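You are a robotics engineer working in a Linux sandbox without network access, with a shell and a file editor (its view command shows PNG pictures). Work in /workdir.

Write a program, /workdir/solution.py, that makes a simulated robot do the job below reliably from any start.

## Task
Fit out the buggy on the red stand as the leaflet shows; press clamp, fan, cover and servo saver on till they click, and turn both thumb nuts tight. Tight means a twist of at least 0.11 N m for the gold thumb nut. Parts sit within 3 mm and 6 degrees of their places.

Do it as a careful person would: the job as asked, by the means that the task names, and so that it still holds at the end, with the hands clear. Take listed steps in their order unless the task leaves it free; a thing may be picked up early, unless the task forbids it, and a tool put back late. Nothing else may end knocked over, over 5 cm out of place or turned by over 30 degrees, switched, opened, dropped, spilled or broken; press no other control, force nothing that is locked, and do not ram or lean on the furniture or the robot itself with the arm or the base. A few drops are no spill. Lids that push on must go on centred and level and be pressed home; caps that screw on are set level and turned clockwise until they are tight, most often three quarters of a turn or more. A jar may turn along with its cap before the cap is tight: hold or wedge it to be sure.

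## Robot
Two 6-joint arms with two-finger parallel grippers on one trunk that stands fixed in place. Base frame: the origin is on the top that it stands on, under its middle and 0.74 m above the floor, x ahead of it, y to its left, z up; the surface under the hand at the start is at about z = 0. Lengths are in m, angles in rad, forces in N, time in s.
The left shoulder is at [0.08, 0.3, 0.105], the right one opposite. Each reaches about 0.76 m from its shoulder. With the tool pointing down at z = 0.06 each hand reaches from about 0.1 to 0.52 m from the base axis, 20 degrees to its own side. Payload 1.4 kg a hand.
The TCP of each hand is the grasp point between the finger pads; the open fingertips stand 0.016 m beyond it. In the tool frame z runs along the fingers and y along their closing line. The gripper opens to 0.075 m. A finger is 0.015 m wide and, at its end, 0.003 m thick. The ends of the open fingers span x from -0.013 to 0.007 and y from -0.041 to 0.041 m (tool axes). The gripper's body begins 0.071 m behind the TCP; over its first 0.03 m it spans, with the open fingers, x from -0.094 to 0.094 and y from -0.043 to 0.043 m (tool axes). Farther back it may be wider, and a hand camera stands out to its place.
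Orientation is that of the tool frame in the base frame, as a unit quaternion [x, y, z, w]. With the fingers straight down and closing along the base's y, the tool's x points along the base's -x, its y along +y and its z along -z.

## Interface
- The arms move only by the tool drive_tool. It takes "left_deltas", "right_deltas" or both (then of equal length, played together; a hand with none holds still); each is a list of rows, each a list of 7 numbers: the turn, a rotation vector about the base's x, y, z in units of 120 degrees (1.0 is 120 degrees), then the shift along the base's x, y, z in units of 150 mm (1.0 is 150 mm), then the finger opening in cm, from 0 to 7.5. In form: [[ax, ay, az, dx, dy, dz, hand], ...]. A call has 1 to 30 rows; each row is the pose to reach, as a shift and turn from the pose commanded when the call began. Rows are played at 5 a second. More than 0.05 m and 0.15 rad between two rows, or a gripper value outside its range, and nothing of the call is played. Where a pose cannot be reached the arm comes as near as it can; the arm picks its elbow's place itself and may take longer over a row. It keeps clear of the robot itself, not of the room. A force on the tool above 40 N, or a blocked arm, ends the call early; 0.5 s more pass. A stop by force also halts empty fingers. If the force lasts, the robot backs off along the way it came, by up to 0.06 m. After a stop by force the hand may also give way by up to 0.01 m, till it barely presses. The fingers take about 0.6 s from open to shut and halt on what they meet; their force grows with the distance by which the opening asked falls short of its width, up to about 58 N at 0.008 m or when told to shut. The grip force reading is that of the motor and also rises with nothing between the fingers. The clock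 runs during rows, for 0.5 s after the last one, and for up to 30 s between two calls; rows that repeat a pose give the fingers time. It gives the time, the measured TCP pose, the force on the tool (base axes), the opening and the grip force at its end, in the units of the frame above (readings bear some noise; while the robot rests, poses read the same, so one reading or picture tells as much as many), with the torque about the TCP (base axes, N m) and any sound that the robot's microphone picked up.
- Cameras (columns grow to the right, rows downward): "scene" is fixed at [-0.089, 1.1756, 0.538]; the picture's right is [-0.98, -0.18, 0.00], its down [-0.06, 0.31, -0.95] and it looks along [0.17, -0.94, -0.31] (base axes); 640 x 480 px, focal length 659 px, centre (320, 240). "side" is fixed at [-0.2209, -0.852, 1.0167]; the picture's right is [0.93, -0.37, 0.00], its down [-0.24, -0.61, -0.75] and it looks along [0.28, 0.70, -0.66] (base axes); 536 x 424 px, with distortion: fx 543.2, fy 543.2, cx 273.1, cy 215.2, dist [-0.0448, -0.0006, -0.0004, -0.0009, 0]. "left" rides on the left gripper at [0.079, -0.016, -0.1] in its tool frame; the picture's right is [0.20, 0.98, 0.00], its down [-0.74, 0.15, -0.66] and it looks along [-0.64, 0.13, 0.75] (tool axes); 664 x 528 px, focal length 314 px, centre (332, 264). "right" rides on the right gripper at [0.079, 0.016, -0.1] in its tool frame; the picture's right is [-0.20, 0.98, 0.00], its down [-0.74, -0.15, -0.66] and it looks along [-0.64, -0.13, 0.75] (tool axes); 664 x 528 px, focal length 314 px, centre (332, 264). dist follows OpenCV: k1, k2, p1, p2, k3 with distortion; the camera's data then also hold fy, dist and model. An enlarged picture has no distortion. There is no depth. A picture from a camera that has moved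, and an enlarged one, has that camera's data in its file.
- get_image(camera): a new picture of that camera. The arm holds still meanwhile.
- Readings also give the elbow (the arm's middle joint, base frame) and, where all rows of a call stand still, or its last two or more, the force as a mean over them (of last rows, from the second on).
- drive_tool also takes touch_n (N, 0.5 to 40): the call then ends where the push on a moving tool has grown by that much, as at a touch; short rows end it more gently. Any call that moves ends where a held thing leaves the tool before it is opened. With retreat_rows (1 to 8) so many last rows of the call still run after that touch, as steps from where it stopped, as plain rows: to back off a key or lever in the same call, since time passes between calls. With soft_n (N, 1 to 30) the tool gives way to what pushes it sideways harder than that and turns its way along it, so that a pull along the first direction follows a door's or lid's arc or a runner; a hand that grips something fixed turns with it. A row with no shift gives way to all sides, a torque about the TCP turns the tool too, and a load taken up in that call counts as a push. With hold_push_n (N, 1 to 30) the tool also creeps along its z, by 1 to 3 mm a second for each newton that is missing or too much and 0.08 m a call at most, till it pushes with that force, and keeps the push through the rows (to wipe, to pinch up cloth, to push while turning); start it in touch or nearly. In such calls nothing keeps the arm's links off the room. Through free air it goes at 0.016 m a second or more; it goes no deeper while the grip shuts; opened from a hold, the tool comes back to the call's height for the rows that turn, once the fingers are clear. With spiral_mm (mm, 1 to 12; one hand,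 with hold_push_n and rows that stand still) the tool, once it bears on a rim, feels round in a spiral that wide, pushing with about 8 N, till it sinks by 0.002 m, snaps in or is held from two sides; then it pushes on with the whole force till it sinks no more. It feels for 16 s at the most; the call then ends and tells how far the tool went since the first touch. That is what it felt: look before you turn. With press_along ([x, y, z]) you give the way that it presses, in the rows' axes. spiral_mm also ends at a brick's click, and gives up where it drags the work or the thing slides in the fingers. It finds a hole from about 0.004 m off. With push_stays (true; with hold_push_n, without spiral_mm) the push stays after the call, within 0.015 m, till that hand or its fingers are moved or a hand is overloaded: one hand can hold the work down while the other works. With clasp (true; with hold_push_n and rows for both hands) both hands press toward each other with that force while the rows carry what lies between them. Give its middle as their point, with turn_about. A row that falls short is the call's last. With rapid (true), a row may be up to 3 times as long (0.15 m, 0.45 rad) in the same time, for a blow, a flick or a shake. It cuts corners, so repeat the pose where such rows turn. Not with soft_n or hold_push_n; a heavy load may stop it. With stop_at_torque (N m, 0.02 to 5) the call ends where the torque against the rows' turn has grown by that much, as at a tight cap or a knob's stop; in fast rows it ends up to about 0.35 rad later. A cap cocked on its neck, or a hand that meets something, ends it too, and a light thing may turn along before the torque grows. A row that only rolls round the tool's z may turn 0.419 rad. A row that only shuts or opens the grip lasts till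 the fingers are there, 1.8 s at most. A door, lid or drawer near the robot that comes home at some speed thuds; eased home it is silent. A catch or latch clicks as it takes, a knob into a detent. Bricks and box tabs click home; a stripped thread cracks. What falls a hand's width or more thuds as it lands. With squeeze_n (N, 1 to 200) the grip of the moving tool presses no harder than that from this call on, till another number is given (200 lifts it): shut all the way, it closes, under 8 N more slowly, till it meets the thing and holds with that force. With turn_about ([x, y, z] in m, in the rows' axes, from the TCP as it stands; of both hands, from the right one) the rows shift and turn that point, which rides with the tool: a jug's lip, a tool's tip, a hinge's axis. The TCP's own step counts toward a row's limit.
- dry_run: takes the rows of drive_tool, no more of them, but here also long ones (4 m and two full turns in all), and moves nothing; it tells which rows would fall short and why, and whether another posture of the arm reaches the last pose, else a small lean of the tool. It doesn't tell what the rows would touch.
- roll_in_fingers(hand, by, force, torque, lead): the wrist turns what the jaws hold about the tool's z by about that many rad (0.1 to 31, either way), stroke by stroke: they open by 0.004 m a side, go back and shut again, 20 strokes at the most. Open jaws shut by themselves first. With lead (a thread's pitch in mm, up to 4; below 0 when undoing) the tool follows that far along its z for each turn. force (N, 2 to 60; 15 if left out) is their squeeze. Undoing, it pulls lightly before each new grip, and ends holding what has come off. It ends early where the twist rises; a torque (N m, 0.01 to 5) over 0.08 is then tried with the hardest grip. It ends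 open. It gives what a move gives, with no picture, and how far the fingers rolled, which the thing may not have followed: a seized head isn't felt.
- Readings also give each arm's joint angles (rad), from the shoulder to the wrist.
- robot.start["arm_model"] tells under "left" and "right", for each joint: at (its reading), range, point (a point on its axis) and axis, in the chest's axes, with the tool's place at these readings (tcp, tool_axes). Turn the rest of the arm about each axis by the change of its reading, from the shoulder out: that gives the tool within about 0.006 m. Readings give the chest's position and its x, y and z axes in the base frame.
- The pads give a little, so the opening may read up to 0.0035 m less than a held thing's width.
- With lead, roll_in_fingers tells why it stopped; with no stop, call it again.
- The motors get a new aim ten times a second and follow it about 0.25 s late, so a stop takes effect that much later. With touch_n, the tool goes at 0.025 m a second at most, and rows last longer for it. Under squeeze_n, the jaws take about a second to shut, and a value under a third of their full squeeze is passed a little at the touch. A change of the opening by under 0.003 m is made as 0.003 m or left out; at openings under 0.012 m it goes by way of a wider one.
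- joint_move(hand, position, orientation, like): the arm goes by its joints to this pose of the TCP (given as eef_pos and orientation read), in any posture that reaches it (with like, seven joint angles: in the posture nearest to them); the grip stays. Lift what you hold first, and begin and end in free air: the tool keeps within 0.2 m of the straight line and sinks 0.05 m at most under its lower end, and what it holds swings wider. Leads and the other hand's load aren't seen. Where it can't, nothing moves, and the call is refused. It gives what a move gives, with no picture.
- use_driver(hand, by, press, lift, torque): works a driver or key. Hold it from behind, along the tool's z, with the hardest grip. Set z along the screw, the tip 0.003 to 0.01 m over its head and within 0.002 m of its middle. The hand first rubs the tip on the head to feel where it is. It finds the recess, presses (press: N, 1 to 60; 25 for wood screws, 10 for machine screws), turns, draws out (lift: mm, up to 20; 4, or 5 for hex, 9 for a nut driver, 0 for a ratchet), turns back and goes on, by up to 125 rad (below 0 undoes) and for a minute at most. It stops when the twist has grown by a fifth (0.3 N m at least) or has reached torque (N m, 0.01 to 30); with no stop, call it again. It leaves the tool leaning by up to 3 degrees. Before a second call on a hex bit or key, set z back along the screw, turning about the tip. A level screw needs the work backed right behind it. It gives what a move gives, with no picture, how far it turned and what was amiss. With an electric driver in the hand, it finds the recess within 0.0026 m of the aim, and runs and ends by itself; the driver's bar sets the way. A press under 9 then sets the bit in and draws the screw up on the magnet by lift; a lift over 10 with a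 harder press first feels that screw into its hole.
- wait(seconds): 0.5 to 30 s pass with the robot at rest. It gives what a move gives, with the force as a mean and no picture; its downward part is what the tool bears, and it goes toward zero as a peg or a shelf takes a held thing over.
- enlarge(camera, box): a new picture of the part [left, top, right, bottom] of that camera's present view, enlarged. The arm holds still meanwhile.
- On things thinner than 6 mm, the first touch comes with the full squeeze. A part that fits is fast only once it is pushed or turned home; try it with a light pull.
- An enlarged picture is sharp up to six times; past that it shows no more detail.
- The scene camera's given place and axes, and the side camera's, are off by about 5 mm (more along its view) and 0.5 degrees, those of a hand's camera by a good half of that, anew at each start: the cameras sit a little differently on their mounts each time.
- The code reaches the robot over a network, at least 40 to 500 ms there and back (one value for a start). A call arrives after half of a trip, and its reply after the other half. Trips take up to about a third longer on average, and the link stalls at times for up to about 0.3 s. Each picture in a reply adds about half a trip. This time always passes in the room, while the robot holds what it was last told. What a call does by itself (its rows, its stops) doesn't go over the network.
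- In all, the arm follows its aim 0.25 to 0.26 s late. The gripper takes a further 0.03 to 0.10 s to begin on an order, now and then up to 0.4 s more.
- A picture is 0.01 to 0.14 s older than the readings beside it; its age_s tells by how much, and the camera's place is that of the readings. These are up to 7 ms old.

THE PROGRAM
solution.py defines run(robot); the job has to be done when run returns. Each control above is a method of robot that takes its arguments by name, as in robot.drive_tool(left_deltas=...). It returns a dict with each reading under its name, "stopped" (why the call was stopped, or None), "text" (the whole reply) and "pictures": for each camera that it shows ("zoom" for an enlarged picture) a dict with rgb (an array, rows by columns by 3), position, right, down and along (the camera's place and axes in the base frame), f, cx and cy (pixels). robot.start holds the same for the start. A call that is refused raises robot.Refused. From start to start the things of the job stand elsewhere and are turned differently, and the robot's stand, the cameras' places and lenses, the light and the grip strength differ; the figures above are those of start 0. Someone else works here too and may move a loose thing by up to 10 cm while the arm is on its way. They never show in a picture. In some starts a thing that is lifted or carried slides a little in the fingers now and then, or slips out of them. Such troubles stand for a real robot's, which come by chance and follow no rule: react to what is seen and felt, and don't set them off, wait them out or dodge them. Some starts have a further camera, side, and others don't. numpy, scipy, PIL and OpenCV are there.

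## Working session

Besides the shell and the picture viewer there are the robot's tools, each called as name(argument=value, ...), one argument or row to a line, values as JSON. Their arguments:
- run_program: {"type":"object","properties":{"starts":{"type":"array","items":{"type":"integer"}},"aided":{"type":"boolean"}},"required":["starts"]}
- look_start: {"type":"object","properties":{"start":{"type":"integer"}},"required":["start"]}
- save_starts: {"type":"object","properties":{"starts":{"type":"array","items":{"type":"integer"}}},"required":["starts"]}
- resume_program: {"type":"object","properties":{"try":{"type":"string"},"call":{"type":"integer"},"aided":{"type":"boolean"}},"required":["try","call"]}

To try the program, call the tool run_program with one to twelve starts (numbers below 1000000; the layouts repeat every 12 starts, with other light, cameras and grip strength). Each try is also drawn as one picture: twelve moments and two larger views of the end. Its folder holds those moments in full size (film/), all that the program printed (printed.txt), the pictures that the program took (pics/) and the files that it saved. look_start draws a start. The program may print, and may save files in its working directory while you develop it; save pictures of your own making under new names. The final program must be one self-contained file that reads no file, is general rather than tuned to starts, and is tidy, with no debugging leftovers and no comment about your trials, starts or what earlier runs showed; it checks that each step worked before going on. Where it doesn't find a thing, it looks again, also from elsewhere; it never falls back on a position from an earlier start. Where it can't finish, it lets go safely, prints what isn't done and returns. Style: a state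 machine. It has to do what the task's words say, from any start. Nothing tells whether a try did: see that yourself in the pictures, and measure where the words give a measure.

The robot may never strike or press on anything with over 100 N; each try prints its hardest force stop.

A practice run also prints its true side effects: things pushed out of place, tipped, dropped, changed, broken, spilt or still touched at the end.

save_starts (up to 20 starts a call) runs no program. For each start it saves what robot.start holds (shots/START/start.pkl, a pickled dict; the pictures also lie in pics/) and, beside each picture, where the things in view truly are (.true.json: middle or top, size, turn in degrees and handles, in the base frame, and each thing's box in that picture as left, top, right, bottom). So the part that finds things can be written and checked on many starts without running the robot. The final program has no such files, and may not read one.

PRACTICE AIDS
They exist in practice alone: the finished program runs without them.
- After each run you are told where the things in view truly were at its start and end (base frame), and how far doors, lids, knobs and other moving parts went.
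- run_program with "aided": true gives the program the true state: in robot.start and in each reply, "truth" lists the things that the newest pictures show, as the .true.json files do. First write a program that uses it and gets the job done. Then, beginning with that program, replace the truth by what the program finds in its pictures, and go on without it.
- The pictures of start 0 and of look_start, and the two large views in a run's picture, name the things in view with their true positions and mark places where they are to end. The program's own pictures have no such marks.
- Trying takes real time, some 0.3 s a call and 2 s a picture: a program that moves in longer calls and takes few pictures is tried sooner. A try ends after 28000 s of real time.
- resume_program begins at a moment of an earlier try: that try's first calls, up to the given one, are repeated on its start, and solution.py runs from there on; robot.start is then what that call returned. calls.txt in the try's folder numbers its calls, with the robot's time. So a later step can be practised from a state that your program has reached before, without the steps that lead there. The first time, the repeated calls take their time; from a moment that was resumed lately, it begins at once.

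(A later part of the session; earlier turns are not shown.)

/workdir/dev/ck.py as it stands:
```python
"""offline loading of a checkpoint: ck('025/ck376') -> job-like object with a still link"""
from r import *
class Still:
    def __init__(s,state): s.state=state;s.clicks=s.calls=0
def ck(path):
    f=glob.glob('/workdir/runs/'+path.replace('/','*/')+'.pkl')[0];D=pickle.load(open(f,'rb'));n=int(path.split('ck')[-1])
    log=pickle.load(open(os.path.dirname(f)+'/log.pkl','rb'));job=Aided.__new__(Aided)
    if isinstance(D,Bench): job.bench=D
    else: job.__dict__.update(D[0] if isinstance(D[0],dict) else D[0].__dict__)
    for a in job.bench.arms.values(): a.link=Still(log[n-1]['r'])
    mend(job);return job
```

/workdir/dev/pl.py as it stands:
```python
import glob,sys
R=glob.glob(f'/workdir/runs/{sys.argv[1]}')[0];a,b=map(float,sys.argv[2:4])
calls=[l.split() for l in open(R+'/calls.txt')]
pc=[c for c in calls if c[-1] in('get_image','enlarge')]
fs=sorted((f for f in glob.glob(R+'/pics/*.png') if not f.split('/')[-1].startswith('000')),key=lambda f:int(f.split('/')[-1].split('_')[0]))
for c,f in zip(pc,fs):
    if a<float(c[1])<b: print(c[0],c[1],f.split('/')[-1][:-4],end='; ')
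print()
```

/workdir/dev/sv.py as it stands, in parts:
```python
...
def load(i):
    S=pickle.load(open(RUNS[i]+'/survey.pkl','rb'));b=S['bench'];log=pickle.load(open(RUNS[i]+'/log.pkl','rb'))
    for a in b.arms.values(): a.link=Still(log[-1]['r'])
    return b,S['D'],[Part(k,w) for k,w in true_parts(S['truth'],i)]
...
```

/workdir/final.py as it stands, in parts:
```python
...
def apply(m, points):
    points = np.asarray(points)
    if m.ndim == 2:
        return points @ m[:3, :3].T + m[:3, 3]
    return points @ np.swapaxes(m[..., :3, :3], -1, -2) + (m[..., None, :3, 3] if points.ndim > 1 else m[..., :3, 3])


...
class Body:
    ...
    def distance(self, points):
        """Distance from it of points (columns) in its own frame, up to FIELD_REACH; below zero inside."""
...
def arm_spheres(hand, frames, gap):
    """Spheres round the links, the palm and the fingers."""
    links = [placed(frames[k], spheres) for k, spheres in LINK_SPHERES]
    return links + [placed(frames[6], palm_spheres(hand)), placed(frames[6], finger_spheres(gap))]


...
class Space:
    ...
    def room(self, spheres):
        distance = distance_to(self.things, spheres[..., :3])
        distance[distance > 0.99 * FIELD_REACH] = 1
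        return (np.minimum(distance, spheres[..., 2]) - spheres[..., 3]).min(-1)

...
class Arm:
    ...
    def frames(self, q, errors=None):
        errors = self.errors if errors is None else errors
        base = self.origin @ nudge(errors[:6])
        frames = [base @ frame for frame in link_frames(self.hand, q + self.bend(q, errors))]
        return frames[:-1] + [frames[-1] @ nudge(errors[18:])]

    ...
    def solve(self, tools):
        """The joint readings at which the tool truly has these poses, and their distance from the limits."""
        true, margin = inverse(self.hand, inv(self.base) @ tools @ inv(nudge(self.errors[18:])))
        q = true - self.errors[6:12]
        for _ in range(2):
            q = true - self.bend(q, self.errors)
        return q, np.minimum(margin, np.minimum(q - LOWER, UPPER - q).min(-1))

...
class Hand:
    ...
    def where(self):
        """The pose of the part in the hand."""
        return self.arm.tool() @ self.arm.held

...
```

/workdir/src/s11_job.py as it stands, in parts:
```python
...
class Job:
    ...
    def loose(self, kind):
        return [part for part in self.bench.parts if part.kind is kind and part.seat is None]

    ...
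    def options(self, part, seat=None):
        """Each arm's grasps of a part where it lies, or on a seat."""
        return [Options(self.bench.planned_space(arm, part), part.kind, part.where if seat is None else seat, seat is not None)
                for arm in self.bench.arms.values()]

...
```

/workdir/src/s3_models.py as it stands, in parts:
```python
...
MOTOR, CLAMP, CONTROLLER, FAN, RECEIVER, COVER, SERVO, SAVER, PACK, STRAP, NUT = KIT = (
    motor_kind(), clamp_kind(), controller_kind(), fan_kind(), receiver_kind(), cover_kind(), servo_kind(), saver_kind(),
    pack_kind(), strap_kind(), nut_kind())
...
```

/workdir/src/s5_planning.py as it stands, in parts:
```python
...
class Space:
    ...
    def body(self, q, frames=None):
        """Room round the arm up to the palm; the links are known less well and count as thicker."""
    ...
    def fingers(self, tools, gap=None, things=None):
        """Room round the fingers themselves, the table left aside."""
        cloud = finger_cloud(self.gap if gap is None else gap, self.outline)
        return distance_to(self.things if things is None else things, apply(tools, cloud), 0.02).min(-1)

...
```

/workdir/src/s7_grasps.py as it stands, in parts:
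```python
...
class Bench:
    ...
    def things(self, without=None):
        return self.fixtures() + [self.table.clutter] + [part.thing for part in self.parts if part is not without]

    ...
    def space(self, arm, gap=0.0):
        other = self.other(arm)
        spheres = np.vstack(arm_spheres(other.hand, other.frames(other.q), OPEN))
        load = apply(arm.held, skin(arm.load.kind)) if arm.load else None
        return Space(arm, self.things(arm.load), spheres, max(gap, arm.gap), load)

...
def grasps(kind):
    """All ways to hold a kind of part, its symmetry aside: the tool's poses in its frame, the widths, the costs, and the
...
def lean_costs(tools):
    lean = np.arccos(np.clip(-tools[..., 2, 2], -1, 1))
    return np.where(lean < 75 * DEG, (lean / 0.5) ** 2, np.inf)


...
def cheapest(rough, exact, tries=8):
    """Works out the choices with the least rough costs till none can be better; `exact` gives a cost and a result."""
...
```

```bash
cd /workdir; sed -n 420,600p src/s7_grasps.py
```

```text
    if not firsts or not lasts:
        return np.inf, None
    places, place_costs = free_places(bench, part, away)
    releases = [release_poses(part, places, hold.grasp)[:, None] for _, hold in firsts]
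    variants = [places[:, None] @ kind.alike[::max(1, kind.turns // 4)]] * len(lasts)
    visits = list(zip(firsts + lasts, releases + variants))

    def rated(costs, among):
        drops, lifts = costs[:len(firsts)], costs[len(firsts):]
        return drops, place_costs[among] + lifts.min(0) + STAGING_COST + part.detours

    drops, after = rated(np.array([hold.cost + reach_costs(space.arm, poses @ hold.grasp).min(1)
                                   for (space, hold), poses in visits]), slice(None))
    rough = drops.min(0) + after
    short = np.argsort(rough)[:min(150, np.isfinite(rough).sum())]
    drops, after = rated(np.array([hold.cost + hold_costs(space, poses[short] @ hold.grasp, hold.width)[0].min(1)
                                   for (space, hold), poses in visits]), short)

    def exact(k):
        row = drops[:, k].argmin()
        space, first = firsts[row]
        drop = Hold(space, kind, first.index, releases[row][short[k], 0])
        return first.cost + drop.cost + after[k], (first, drop)

    return cheapest(drops.min(0) + after, exact, 4)


def direct_move(pick, goal):
    def exact(index):
        (pick_cost, first), (goal_cost, last) = pick.hold(index), goal.hold(index)
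        return pick_cost + goal_cost, (first, last)

    return cheapest(pick.costs + goal.costs, exact)


def first_holds(part, picks):
    return [(pick.space, hold) for pick in picks for hold in best_holds(part, pick)]


def next_move(bench, part, picks, goals, away=()):
    """The cost of bringing a part to a goal, and the holds for taking it up and for putting it down next, if there are any."""
    moves = [direct_move(*pair) for pair in zip(picks, goals)]
    if min(cost for cost, _ in moves) > min(p.costs.min() for p in picks) + min(g.costs.min() for g in goals) + STAGING_COST:
        moves.append(staged_move(bench, part, first_holds(part, picks), goals, away))
    return min(moves, key=lambda choice: choice[0])


# ----------------------------------------------------------------------------------------------------------------------
# Raking: a part that the fingers cannot get at is pushed into the open with the edge or the end of the strap
# ----------------------------------------------------------------------------------------------------------------------
RAKE_HEIGHTS, RAKE_GAP, HARD_RAKING = (0.003, 0.0075), 0.006, 15
RAKE_EDGES = [(yaw, (0.01 * np.cos(yaw), 0.089 - overlap), 0.002 / (overlap - 0.008) * 2.5)
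              for yaw in (0, np.pi) for overlap in (0.04, 0.025, 0.013)] + [(-np.pi / 2, (0, 0.089), 1.5)]
PLOUGH_EDGES = [(yaw - sweep * DEG * np.cos(yaw), (0.01 * np.cos(yaw), 0.089 - overlap), 0.015 / overlap)
                for yaw in (0, np.pi) for sweep in (30, 45) for overlap in (0.014, 0.009, 0.005)]
RAKE_SIDES = np.vstack([np.linspace((x, -0.089, 0), (x, 0.089, 0), 90) for x in np.linspace(-0.01, 0.01, 7)])


def plight(bench, part, points):
    """How bad it is for a part to lie at these points: how far they are from the open table, and how open that is."""
    grid = table_grid(0.015)
    return (openness_costs(bench, grid, part) + 60 * norm(points[:, None] - grid)).min(1)


def handiness(bench, part, places):
    """A quick guess at the cost of the best grasp of a part at each of some places."""
    tools, widths, costs, _ = grasps(part.kind)
    some = np.nonzero(costs < 1.2)[0][::3] if len(costs) < 200 else np.nonzero(costs < 0.2)[0][::2]
    places, best = places[:, None] @ part.kind.alike[::max(1, part.kind.turns // 8)], np.inf
    for arm in bench.arms.values():
        space = bench.planned_space(arm, part)
        space.outline = FINGER_POINTS[::6]
        best = np.minimum(best, [(hold_costs(space, place[:, None] @ tools[some], widths[some])[0] + costs[some]).min()
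                                 for place in places])
    return best


def strokes(bench, part, tried, edges):
    """Poses of the strap at the start of a push, its shifts, and the costs; the best first. None ends at a tried point."""
    obstacles = [thing for thing in bench.things(part) if thing[0] is not STRAP.shape]
    points, middle, rake = apply(part.where, skin(part.kind)), part.middle * (1, 1, 0), skin(STRAP)[::3]
    low = points[points[:, 2] < points[:, 2].min() + 0.012] - middle
    headings, lengths = np.arange(24) * 15 * DEG, np.array([0.025, 0.045, 0.07, 0.1, 0.135, 0.175])
    ends = middle + rot(2, headings)[:, None, :, 0] * lengths[:, None]
    plights = plight(bench, part, np.vstack([middle, *ends]))
    plights[1:][norm(ends[..., None, :2] - np.reshape(tried, (-1, 3))[:, :2]).min(-1, initial=1).ravel() < 0.018] = np.inf
    squeeze, found = min(0.003, distance_to(obstacles, points, 0.02).min()) - 0.0012, []
    for heading, end_costs in zip(headings, plights[1:].reshape(24, -1)):
        way, local = rot(2, heading) @ X, low @ rot(2, heading)
        steps = np.arange(0.005, lengths[-1] + 0.011, 0.005)
        free = np.minimum.accumulate(distance_to(obstacles, points[::2] + steps[:, None, None] * way, 0.02).min(1))
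        rolls = 4 * (way @ part.where[:3, 1]) ** 2 if part.kind is MOTOR else 0
        for yaw, at, way_cost in edges:
            start = flat(0, 0, RAKE_HEIGHTS[0], yaw) @ flat(-at[0], -at[1])
            offsets = local[:, None] - apply(start, RAKE_SIDES)
            gaps = np.where(np.abs(offsets[..., 1]) < 0.002, offsets[..., 0], np.inf).min(1)
            rear = gaps.min()
            touch = local[gaps < rear + 0.004, 1]
            askew = max(touch.min(), -touch.max(), 0) / 0.015
            start = flat(*middle[:2], 0, heading) @ shifted(start, X * (rear - RAKE_GAP))
            swept = apply(start, rake) + np.r_[0, steps][::2, None, None] * way
            rises = np.subtract(RAKE_HEIGHTS, RAKE_HEIGHTS[0])
            rooms = np.minimum.accumulate([distance_to(obstacles, swept + Z * rise, 0.02).min(1) for rise in rises], 1)
            room_costs = shortage(rooms - 0.001, 0.007) + rises[:, None] * 200
            for length, end_cost in zip(lengths, end_costs):
                k = int(length / 0.005)
                level = room_costs[:, k // 2 + 1].argmin()
                cost = (0.7 * end_cost + rolls + (way_cost + askew ** 2) * (0.5 + 10 * length) + 3 * length
                        + room_costs[level, k // 2 + 1] + 0.3 * shortage(free[k] + 0.002, 0.008))
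                if end_cost < plights[0] + 1 and free[k] > squeeze and np.isfinite(cost):
                    found.append((shifted(start, Z * rises[level]), way * length, cost, end_cost < plights[0] - 0.7))
    shifts = list({tuple(shift) for _, shift, *_ in found})
    after = dict(zip(shifts, handiness(bench, part, pose(p=shifts) @ part.where))) if found else {}
    found = [(start, shift + unit(shift) * RAKE_GAP, cost + min(after[tuple(shift)], 12))
             for start, shift, cost, gains in found if gains or after[tuple(shift)] < WORST_HOLD]
    return sorted(found, key=lambda stroke: stroke[2])


class Sweep:
    """A grasp of the strap for one stroke, with the loaded hand's way to its start."""

    def __init__(self, space, index, where, shift, cost, pushed):
        self.arm, self.index, self.where, self.shift, self.pushed = space.arm, index, where, shift, pushed
        self.grasp, self.width = grasps(STRAP)[0][index], grasps(STRAP)[1][index]
        self.tool, things = where @ self.grasp, space.things
        space.things = things + [pushed.thing]
        way_cost, self.loaded_way = way_out(space, self.tool, self.width, apply(inv(self.grasp), skin(STRAP)))
        self.cost, space.things = cost + way_cost, things


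class Sweeps(Options):
    """An arm's grasps of the strap for pushing a part."""

    def __init__(self, space, pushed, choices):
        space.things, space.gap = [thing for thing in space.things if thing[1] is not pushed.where], 0.012
        self.space, self.kind, self.pushed, self.holds = space, STRAP, pushed, {}
        self.choices = [(start @ variant, shift, cost) for start, shift, cost in choices for variant in STRAP.alike]
        starts, shifts, costs = map(np.array, zip(*self.choices))
        tools, _, grasp_costs, _ = grasps(STRAP)
        usable = np.rint(np.arccos(np.clip(-tools[:, 2, 2], -1, 1)) / (6 * DEG)) % 2 == 0
        self.table = costs[:, None] + np.where(usable, 0.3 * (grasp_costs + lean_costs(tools)), np.inf)
        worst = np.zeros_like(self.table)
        for share in (0, 1, 0.5, 0.25, 0.75):
            for cells in np.array_split(np.argwhere(np.isfinite(self.table + worst)), 10):
                row, column = cells.T
                poses = shifted(starts[row], share * shifts[row]) @ tools[column]
                worst[row, column] = np.maximum(worst[row, column], self.hardships(poses) if len(row) else 0)
        self.table += worst
        self.costs = self.table.min(0)

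    def hardships(self, tools):
        q, margin = self.space.arm.solve(tools)
        costs = shortage(margin - 0.03, 0.12) + failure_costs(self.space.arm, tools)
        fingers = finger_cloud(0.012, FINGER_POINTS[::6])
        for room in (lambda use: distance_to(self.space.things + [self.pushed.thing], apply(tools[use], fingers), 0.02).min(-1),
                     lambda use: self.space.body(q[use])):
            use = np.isfinite(costs)
            if use.any():
                costs[use] += shortage(room(use) - 0.003, 0.01)
        return costs

    def work_out(self, index, row):
        return Sweep(self.space, index, *self.choices[row][:2], self.table[row, index], self.pushed)


def rake_move(bench, part, tried, strap, picks):
    """The cost of pushing a part, and the holds for the next move with the strap on the way to that, if there are any.

    A part that lies along a wall is ploughed off it with the strap held aslant.
    """
    best = np.inf, None
    for edges in (RAKE_EDGES, PLOUGH_EDGES):
        choices = strokes(bench, part, tried, edges) if best[0] > HARD_RAKING else []
        for some in filter(None, (choices[:60], choices[60:200], choices[200:])):
            sweeps = [Sweeps(bench.planned_space(pick.space.arm, strap), part, some) for pick in picks]
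            cost, move = next_move(bench, strap, picks, sweeps, [part.middle])
            if move:
                best = min(best, (cost, move), key=lambda choice: choice[0])
                break
    return best
```

```bash
cd /workdir; awk '$1>=143 && $1<=158' runs/048_start107/out.txt | cut -c1-170; grep -n -i "clamp" runs/048_start107/out.txt | head -12 | cut -c1-170; ls runs/048_start107 | grep -E "fit01[45]"; python dev/pl.py 048_start107 0 1 2>&1 | head -3; sed -n 145,160p runs/048_start107/calls.txt | cut -c1-200
```

```text
145 591s buggy right 0.77 1275 [1.18 -0.51 0.15 -4.8 -0.57 -5.0]
145 591s part motor 0.95 397 [-0.17 -0.53 -0.29] [0.02 -0.06 0.02]
145 591s    truth motor at [33.0 -69.0 63.0] yaw 0 tilt 0 | error [0.41 0.46 -0.79] 0.02
145 591s home? -0.26 0.06 [-0.17 -0.53] 0.02
146 591s CHECKPOINT choose 1
146 596s MOVE clamp right 0.61 12.0 > 0.18 12.0 [-152.9 -26.6 12.9] 0 tip [0 0 3.5] w 43.8
148 599s part clamp 0.93 381 [2.39 -1.03 -0.24] [-0.19 -0.05 -0.16]
148 599s    truth clamp at [178.0 -275.0 13.0] yaw -175.0 tilt 90 | error [2.08 -1.07 -0.33] -80.8
154 602s grip [0.95 0.39 0.77] 0 43.8 33.9 [0.7 -0.2 0.5]
157 603s TROUBLE the fingers did not close on the clamp as they should
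73:86 364s guess clamp 0.72 [176.4 -274.4]
75:90 376s part clamp 0.9 392 [3.1 -2.47 -0.21] [-0.16 0.03 12.7]
76:90 376s    cand clamp 0.71 0.9 392 TRUE [-0.47 -0.01] 0
77:90 378s part clamp 0.16 470 [-2.83 -2.05 -0.17] [-0.06 0.05 1.51]
78:90 378s    cand clamp 0.63 0.16 470 TURNED [1.18 -7.9] 93
79:90 380s part clamp 0.32 434 [1.33 4.3 0.04] [-0.04 0.04 -11.0]
80:90 380s    cand clamp 0.61 0.32 434 TURNED [-1.07 1.42] 90
81:90 381s part clamp 0.9 394 [1.14 -0.56 -0.23] [-0.15 -0 -0.03]
82:90 381s    cand clamp 0.71 0.9 394 TRUE [-0.46 -0.01] 0
83:90 381s identified 0.76 clamp
193:146 596s MOVE clamp right 0.61 12.0 > 0.18 12.0 [-152.9 -26.6 12.9] 0 tip [0 0 3.5] w 43.8
194:148 599s part clamp 0.93 381 [2.39 -1.03 -0.24] [-0.19 -0.05 -0.16]
fit0145b.jpg
fit0145p.jpg
fit0148p.jpg

145 349.8 s enlarge
146 351.2 s wait
147 358.4 s drive_tool
148 358.6 s enlarge
149 360.7 s drive_tool
150 362.0 s drive_tool
151 363.2 s drive_tool
152 364.7 s drive_tool
153 366.0 s drive_tool
154 367.5 s drive_tool
155 368.4 s drive_tool
156 369.9 s drive_tool
157 372.4 s drive_tool
158 373.4 s drive_tool
159 376.4 s drive_tool
160 376.6 s get_image
```

```bash
cd /workdir; cat dev/pl.py; ls runs/048_start107/pics | awk -F_ '$1>=175 && $1<=192' | grep png | tr '\n' ' '; python - <<'E'
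import pickle
L=pickle.load(open('/workdir/runs/048_start107/log.pkl','rb'))
for e in L[147:157]:
    r=e['r'];print(e['n'],e['name'],r.get('clock'),r.get('right_eef_pos'),r.get('right_opening'),r.get('right_gripper_force'),r.get('heard'),[t['centre'] for t in r.get('truth',[]) if 'clamp' in t['name']])
E
```

```text
import glob,sys
R=glob.glob(f'/workdir/runs/{sys.argv[1]}')[0];a,b=map(float,sys.argv[2:4])
calls=[l.split() for l in open(R+'/calls.txt')]
pc=[c for c in calls if c[-1] in('get_image','enlarge')]
fs=sorted((f for f in glob.glob(R+'/pics/*.png') if not f.split('/')[-1].startswith('000')),key=lambda f:int(f.split('/')[-1].split('_')[0]))
for c,f in zip(pc,fs):
    if a<float(c[1])<b: print(c[0],c[1],f.split('/')[-1][:-4],end='; ')
print()
175_right.png 176_zoom.png 179_zoom.png 192_right.png 148 enlarge None None None None None [[0.448, -0.23, 0.013]]
149 drive_tool 360.7 [0.4292, -0.2364, 0.0365] 0.0582 0.0 None [[0.532, -0.206, 0.013]]
150 drive_tool 362.0 [0.4286, -0.2342, 0.0354] 0.0582 0.1 None [[0.532, -0.206, 0.013]]
151 drive_tool 363.2 [0.4291, -0.2366, 0.0354] 0.0582 0.1 None [[0.532, -0.206, 0.013]]
152 drive_tool 364.7 [0.4306, -0.2364, 0.0256] 0.0582 0.0 None [[0.532, -0.206, 0.013]]
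153 drive_tool 366.0 [0.4309, -0.2348, 0.0251] 0.0582 0.1 None [[0.532, -0.206, 0.013]]
154 drive_tool 367.5 [0.431, -0.2351, 0.0252] 0.0 33.9 None [[0.532, -0.206, 0.013]]
155 drive_tool 368.4 [0.431, -0.2352, 0.0252] 0.0 33.9 None [[0.532, -0.206, 0.013]]
156 drive_tool 369.9 [0.431, -0.2353, 0.0253] 0.058 0.1 None [[0.532, -0.206, 0.013]]
157 drive_tool 372.4 [0.4177, -0.238, 0.091] 0.058 0.0 None [[0.532, -0.206, 0.013]]
```

View /workdir/runs/048_start107/fit0148p.jpg

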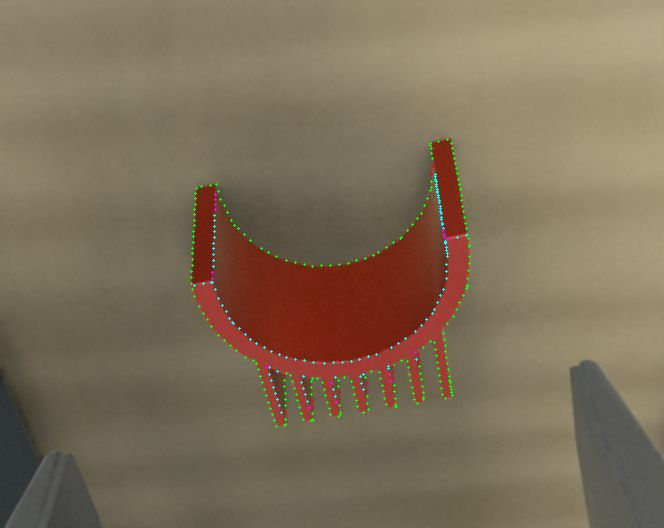

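```bash
cd /workdir; ls runs/048_start107 | grep ck; cat > dev/c1.py <<'E'
from ck import *
job=ck('048_start107/ck166');b=job.bench
p=job.loose(CLAMP)[0];print(p.where.round(3))
for o in job.options(p):
    print(o.space.arm.hand,np.sort(o.costs)[:8],cheapest(o.costs,o.hold)[0])
    sp=o.space;tools=p.where@grasps(CLAMP)[0]
    q,m=sp.arm.solve(tools);print('margin ok',(m>0.02).sum(),'lean ok',((m>0.02)&np.isfinite(lean_costs(tools))).sum())
    ok=(m>0.02)&np.isfinite(lean_costs(tools))
    for k in np.nonzero(ok)[0][::6]:
        sp.gap=grasps(CLAMP)[1][k]+.012
        print(k,'lean %.0f'%np.degrees(np.arccos(-tools[k,2,2])),'m %.2f'%m[k],'body %.1f'%(1000*sp.body(q[k:k+1])[0]),'fing %.1f'%(1000*sp.fingers(tools[k:k+1],grasps(CLAMP)[1][k]+.006)[0]),'cost',o.costs[k].round(1))
t=b.table
print(vars(t).keys())
import cv2
img=np.dstack([t.bare*255,t.beyond*255,t.bare*0]).astype('uint8');cv2.imwrite('/workdir/pics/a.png',cv2.resize(img,None,fx=3,fy=3,interpolation=0));print(t.bare.shape)
print([(th[0].distance(apply(inv(th[1]),p.middle)[:,None])) for th in b.things(p)])
E
python dev/c1.py; grep -n "class Table" -A110 src/s10_finder.py src/s8_sighting.py src/s5_planning.py src/s4_vision.py | grep -v '^--' | cut -d- -f3- | head -130
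```

```text
ck116.pkl
ck127.pkl
ck146.pkl
ck162.pkl
ck166.pkl
ck187.pkl
ck221.pkl
ck222.pkl
ck226.pkl
ck230.pkl
ck234.pkl
ck238.pkl
ck242.pkl
ck246.pkl
ck250.pkl
ck254.pkl
ck258.pkl
ck259.pkl
[[-0.     0.17   0.985  0.246]
 [ 0.    -0.985  0.17  -0.255]
 [ 1.     0.     0.     0.013]
 [ 0.     0.     0.     1.   ]]
left [inf inf inf inf inf inf inf inf] inf
margin ok 28 lean ok 2
411 lean 72 m 0.30 body -49.1 fing -4.0 cost inf
right [inf inf inf inf inf inf inf inf] inf
margin ok 8 lean ok 0
dict_keys(['base', 'corner', 'cells', 'heights', 'bare', 'beyond', 'within_reach', 'clutter'])
(120, 219)
[array([0.08]), array([0.08]), array([0.08]), array([0.08]), array([0.0476]), array([0.08]), array([0.08]), array([0.08]), array([0.08]), array([0.08]), array([0.08]), array([0.08]), array([0.08]), array([0.08]), array([0.08]), array([0.08])]
src/s10_finder.py:10:class Table:
    def __init__(self, base):
        """Till the table is seen, all ahead of the arms' feet counts as piled up, and more so towards the back."""
        grid = np.stack(np.meshgrid(np.arange(-0.16, 0.8, CELL), np.arange(-0.85, 0.9, CELL), 0, indexing='ij'), -1)[:, :, 0]
        ahead = grid[..., 0]
        self.base, self.corner, self.cells = base, grid[0, 0], apply(base, grid)
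        self.heights = np.where(ahead > 0.14, np.clip(0.12 + 2.2 * (ahead - 0.47), 0.12, 0.5), 0)
        self.bare, self.beyond = np.zeros((2,) + ahead.shape, bool)
        reach = np.min([norm((grid - arm_base(hand))[..., :2]) for hand in HANDS], 0)
        self.within_reach = self.cells[(ahead > -0.05) & (reach < 0.62)]

    def clutter(self):
        solid = np.where(self.heights < 0.025, ndimage.grey_opening(self.heights, (3, 3)), self.heights)
        return Relief(self.corner, CELL, solid), self.base

    def lower(self, cells, heights):
        self.heights[cells] = np.minimum(self.heights[cells], heights)
        vars(self).pop('clutter', None)

    def carve(self, record):
        """Nothing stands where the line of sight to bare wood passes."""
        wood = cv2.erode(np.uint8(record.colours & colour_bit('wood') > 0), np.ones((5, 5)))
        _, labels, sizes, _ = cv2.connectedComponentsWithStats(wood)
        wood = (sizes[labels, cv2.CC_STAT_AREA] > 1200) & (labels > 0)
        seen, up = np.float32(apply(inv(record.camera), self.cells)), np.float32(record.camera[2, :3])
        self.bare |= record.pick(wood, record.project(seen), False)
        cells, levels = self.heights > 0, np.arange(0, record.camera[2, 3], CELL, dtype=np.float32)
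        free = record.pick(wood, record.project(seen[cells, None] + levels[:, None] * up), False)
        self.lower(cells, np.where(free, levels, np.inf).min(1))

    def trim(self):
        """Nothing stands beyond the table's edges."""
        patches = ndimage.label(self.bare)[0]
        top = patches == np.bincount(patches[self.bare]).argmax()
        ends = [np.nonzero(top.sum(axis) > 5)[0][[0, -1]] for axis in (1, 0)]
        self.beyond[:] = True
        self.beyond[tuple(slice(first + 2, last - 1) for first, last in ends)] = False
        self.lower(self.beyond, 0)

    def lean_back(self):
        """The wall that seems to stand behind the buggy is the leaflet's easel, which leans back by 30 degrees."""
        deep = ndimage.binary_opening(self.heights > 0.1, np.ones((10, 1)))
        fronts, columns = deep.argmax(0), np.arange(deep.shape[1])
        middle = (np.abs(self.cells[fronts, columns, 1]) < 0.13) & deep.any(0)
        if middle.sum() > 20:
            line = np.polyval(stats.siegelslopes(fronts[middle], columns[middle]), columns)
            runs = ndimage.label(ndimage.binary_closing(deep.any(0) & (fronts > line - 2.5), np.ones(8)))[0]
            depth = (np.arange(len(deep))[:, None] - line) * CELL
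            easel = (runs == np.median(runs[middle])) & (runs > 0) & (depth > -2 * CELL)
            self.lower(easel, np.clip(0.02 + 1.8 * depth[easel], 0.015, 0.3))

    def is_off(self, points):
        """Whether points lie beyond the table's edges."""
        index = (apply(inv(self.base), points) - self.corner)[..., :2] / CELL
        return ndimage.map_coordinates(np.uint8(self.beyond), np.moveaxis(index, -1, 0), order=0, mode='nearest') > 0

    def backdrop(self, record):
        """Marks what shows beyond the table's edges, where no wood can be seen round a part."""
        pixels = np.stack(np.meshgrid(*[np.arange(0, size, 4) + 1.5 for size in record.size]), -1)
        rays = record.rays(pixels) @ record.camera[:3, :3].T
        off = self.is_off(record.camera[:3, 3] + rays * record.camera[2, 3] / np.maximum(-rays[..., 2:], 0.01))
        off = cv2.resize(np.uint8(off), record.size.tolist(), interpolation=cv2.INTER_NEAREST)
        record.colours = record.colours | off * (record.colours > 0) * np.int32(colour_bit('backdrop'))

    def account_for(self, shape, where, margin):
        """A known thing is no clutter."""
        local = apply(inv(where), self.cells + Z * apply(where, shape.middle)[2])
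        cells = norm(np.maximum(np.maximum(shape.low - local, local - shape.high), 0)) < margin
        self.bare |= cells
        self.lower(cells, 0)

    def depth_in(self, cells, points):
        """How far some marked cells reach round some points."""
        index = (apply(inv(self.base), points) - self.corner)[:, :2].T / CELL
        return ndimage.map_coordinates(ndimage.distance_transform_edt(ndimage.binary_closing(cells)), index, order=1) * CELL


# ----------------------------------------------------------------------------------------------------------------------
# Finding the buggy and the parts
# ----------------------------------------------------------------------------------------------------------------------
SMALL_LENS = Lens(LENS[2] / 3, LENS[:2] / 3, np.int32(LENS[:2] / 1.5))
KIT_RANGE, PROOF = 0.46, 0.38


@functools.cache
def buggy_marks():
    """Points of each of the buggy's telling colours that show from above."""
    points, normals, colours = BUGGY.surface(10 * MM)
    eye, random = 10 * Z, np.random.default_rng(0)
    shown = (normals[:, 2] > 0.7) & (BUGGY.cast(eye, unit(points - eye).T)[0] * (norm(points - eye) - 0.001) < 1)
    return {name: np.float32(random.choice(points[shown & (colours == COLOUR_NAMES.index(name))], 30))
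            for name in ('blue', 'stand', 'black', 'plate')}


def buggy_guess(record, cells, random):
    """The pose on the table at which a picture shows all the buggy's colours best, after its score."""
    gaps = {name: cv2.distanceTransform(np.uint8(record.colours & colour_bit(name) == 0), cv2.DIST_L2, 3).clip(0, 999)
            for name in buggy_marks()}
    places = np.c_[random.choice(cells, 40000)[:, :2], random.uniform(0, 2 * np.pi, 40000)]
    for leeway in (0.05, 0.035, 0.02, 0.012, 0.012):
        local, scores = np.float32(inv(record.camera) @ flat(places[:, 0], places[:, 1], 0, places[:, 2])), 1
        for name, marks in buggy_marks().items():
            nearness = np.where(record.colours > 0, np.exp(-(gaps[name] / (leeway * record.f)) ** 2), 0.3)
            scores = scores * record.pick(nearness, record.project(apply(local, marks)), 0.3).mean(1)
        best = places[np.argsort(-scores)[:150]]
        places = (best[:, None] + random.normal(size=(150, 40, 3)) * leeway * np.array([0.25, 0.25, 2.5])).reshape(-1, 3)
    return scores.max(), flat(*best[0, :2], 0, best[0, 2])


def find_buggy(bench):
```

View /workdir/runs/048_start107/film.png

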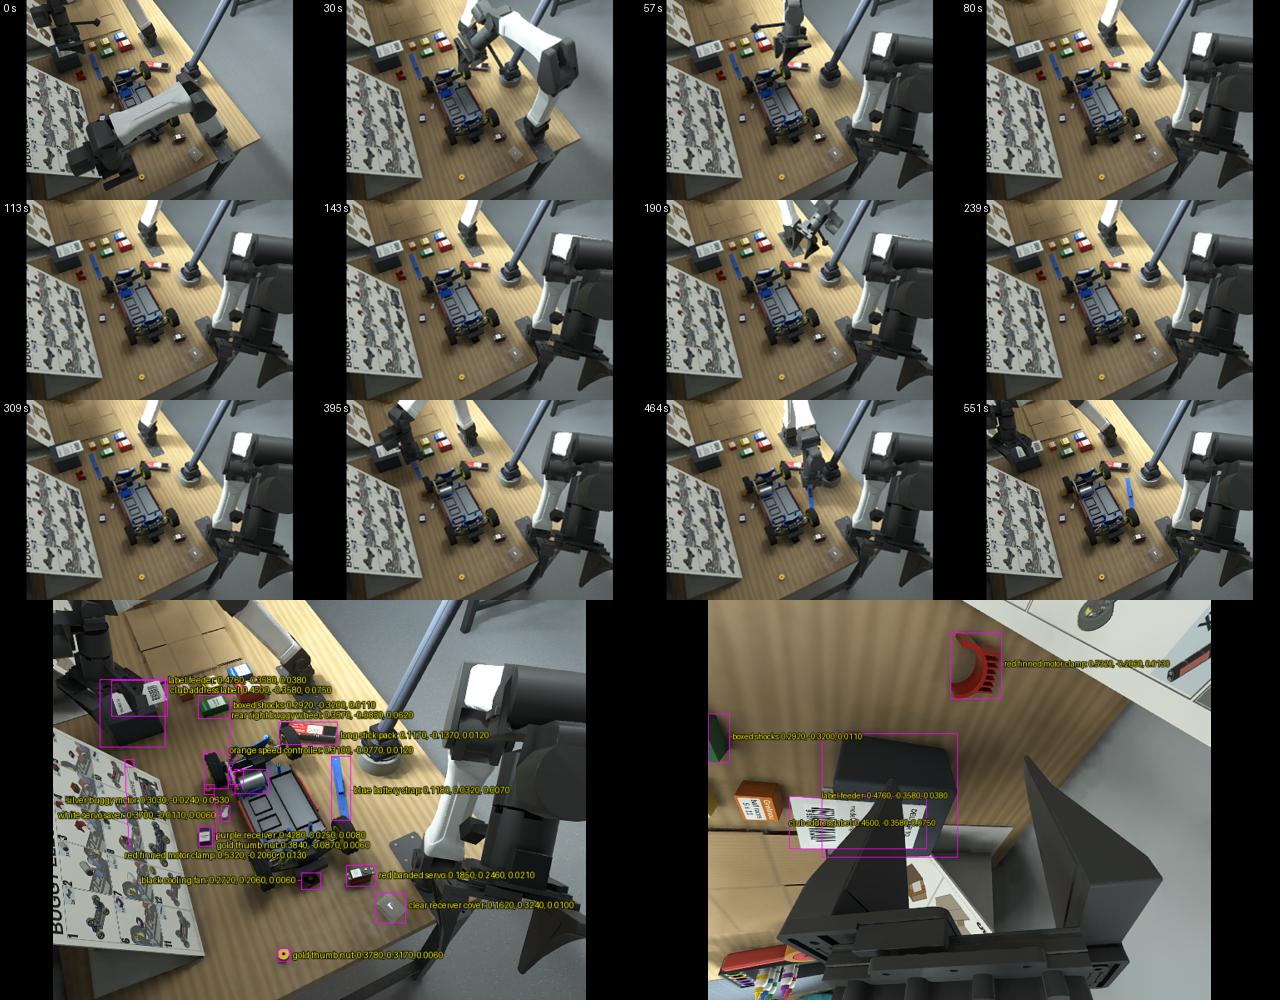

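```bash
cd /workdir; cat > dev/c1.py <<'E'
from ck import *
job=ck('048_start107/ck166');b=job.bench
p=job.loose(CLAMP)[0];print(p.where.round(3))
o=job.options(p)[1]
for w in o.places:
    sp=o.space;tools=w@grasps(CLAMP)[0]
    q,m=sp.arm.solve(tools);print('margin ok',(m>0.02).sum(),'lean ok',((m>0.02)&np.isfinite(lean_costs(tools))).sum())
    ok=(m>0.02)&np.isfinite(lean_costs(tools))
    for k in np.nonzero(ok)[0][::3]:
        sp.gap=grasps(CLAMP)[1][k]+.012
        fr=sp.arm.frames(q[k:k+1]);S=arm_spheres('right',fr,sp.gap)
        print(k,'lean %.0f'%np.degrees(np.arccos(-tools[k,2,2])),'m %.2f'%m[k],'body %.1f'%(1000*sp.body(q[k:k+1])[0]),'fing %.1f'%(1000*sp.fingers(tools[k:k+1],grasps(CLAMP)[1][k]+.006)[0]),'cost',o.costs[k].round(1),[int(1000*sp.room(s)[0]) for s in S],tools[k,:3,0].round(1))
t=b.table
img=np.dstack([t.bare*120,t.beyond*80,np.clip(t.heights*2000,0,255)]).astype('uint8');img=cv2.resize(img,None,fx=6,fy=6,interpolation=0)
for q in b.parts:
    i=(apply(inv(t.base),q.middle)-t.corner)[:2]/CELL*6+3;cv2.circle(img,(int(i[1]),int(i[0])),8,(255,255,255) if q is p else (0,255,0),2)
cv2.imwrite('/workdir/pics/a.png',img[::-1,::-1])
E
python dev/c1.py
```

```text
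[[-0.     0.17   0.985  0.246]
 [ 0.    -0.985  0.17  -0.255]
 [ 1.     0.     0.     0.013]
 [ 0.     0.     0.     1.   ]]
margin ok 8 lean ok 0
margin ok 58 lean ok 47
64 lean 72 m 0.59 body -49.1 fing 12.5 cost inf [-26, 96, 68, 38, -49, 3] [-0.3 -0.1 -1. ]
67 lean 54 m 0.91 body -6.3 fing 2.2 cost inf [-25, 161, 113, 41, -6, -7] [-0.6 -0.1 -0.8]
70 lean 36 m 1.15 body 1.6 fing -3.0 cost inf [-27, 209, 14, 27, 1, -14] [-0.8 -0.1 -0.6]
73 lean 18 m 0.56 body -1.3 fing -3.0 cost inf [-28, 40, 4, 16, 0, -14] [-0.9 -0.2 -0.3]
123 lean 42 m 1.18 body 3.3 fing -3.0 cost inf [-26, 195, 24, 33, 3, -13] [-0.7 -0.1 -0.7]
126 lean 24 m 0.75 body -1.5 fing -3.0 cost inf [-29, 228, 4, 18, 0, -13] [-0.9 -0.2 -0.4]
169 lean 48 m 1.04 body 8.8 fing -0.8 cost inf [-25, 184, 130, 43, 8, -11] [-0.7 -0.1 -0.7]
172 lean 30 m 0.94 body 0.4 fing -2.8 cost inf [-28, 225, 7, 22, 0, -14] [-0.9 -0.1 -0.5]
175 lean 12 m 0.32 body 0.4 fing -2.6 cost inf [-24, 27, 6, 15, 0, -13] [-1.  -0.2 -0.2]
218 lean 36 m 1.13 body 1.1 fing -2.5 cost inf [-27, 214, 13, 26, 1, -13] [-0.8 -0.1 -0.6]
221 lean 18 m 0.53 body -1.0 fing -2.8 cost inf [-28, 40, 4, 16, 0, -14] [-0.9 -0.2 -0.3]
264 lean 42 m 1.15 body 3.8 fing -2.8 cost inf [-26, 190, 25, 35, 3, -13] [-0.7 -0.1 -0.7]
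267 lean 24 m 0.78 body -1.7 fing -3.0 cost inf [-29, 223, 4, 19, 0, -13] [-0.9 -0.2 -0.4]
270 lean 6 m 0.03 body -1.1 fing -2.4 cost inf [-20, 15, 4, 15, 0, -14] [-1.  -0.2 -0.1]
312 lean 36 m 1.16 body 1.2 fing -2.5 cost inf [-27, 204, 12, 26, 1, -13] [-0.8 -0.1 -0.6]
315 lean 18 m 0.57 body -1.0 fing -2.8 cost inf [-28, 37, 4, 16, 0, -14] [-0.9 -0.2 -0.3]
```

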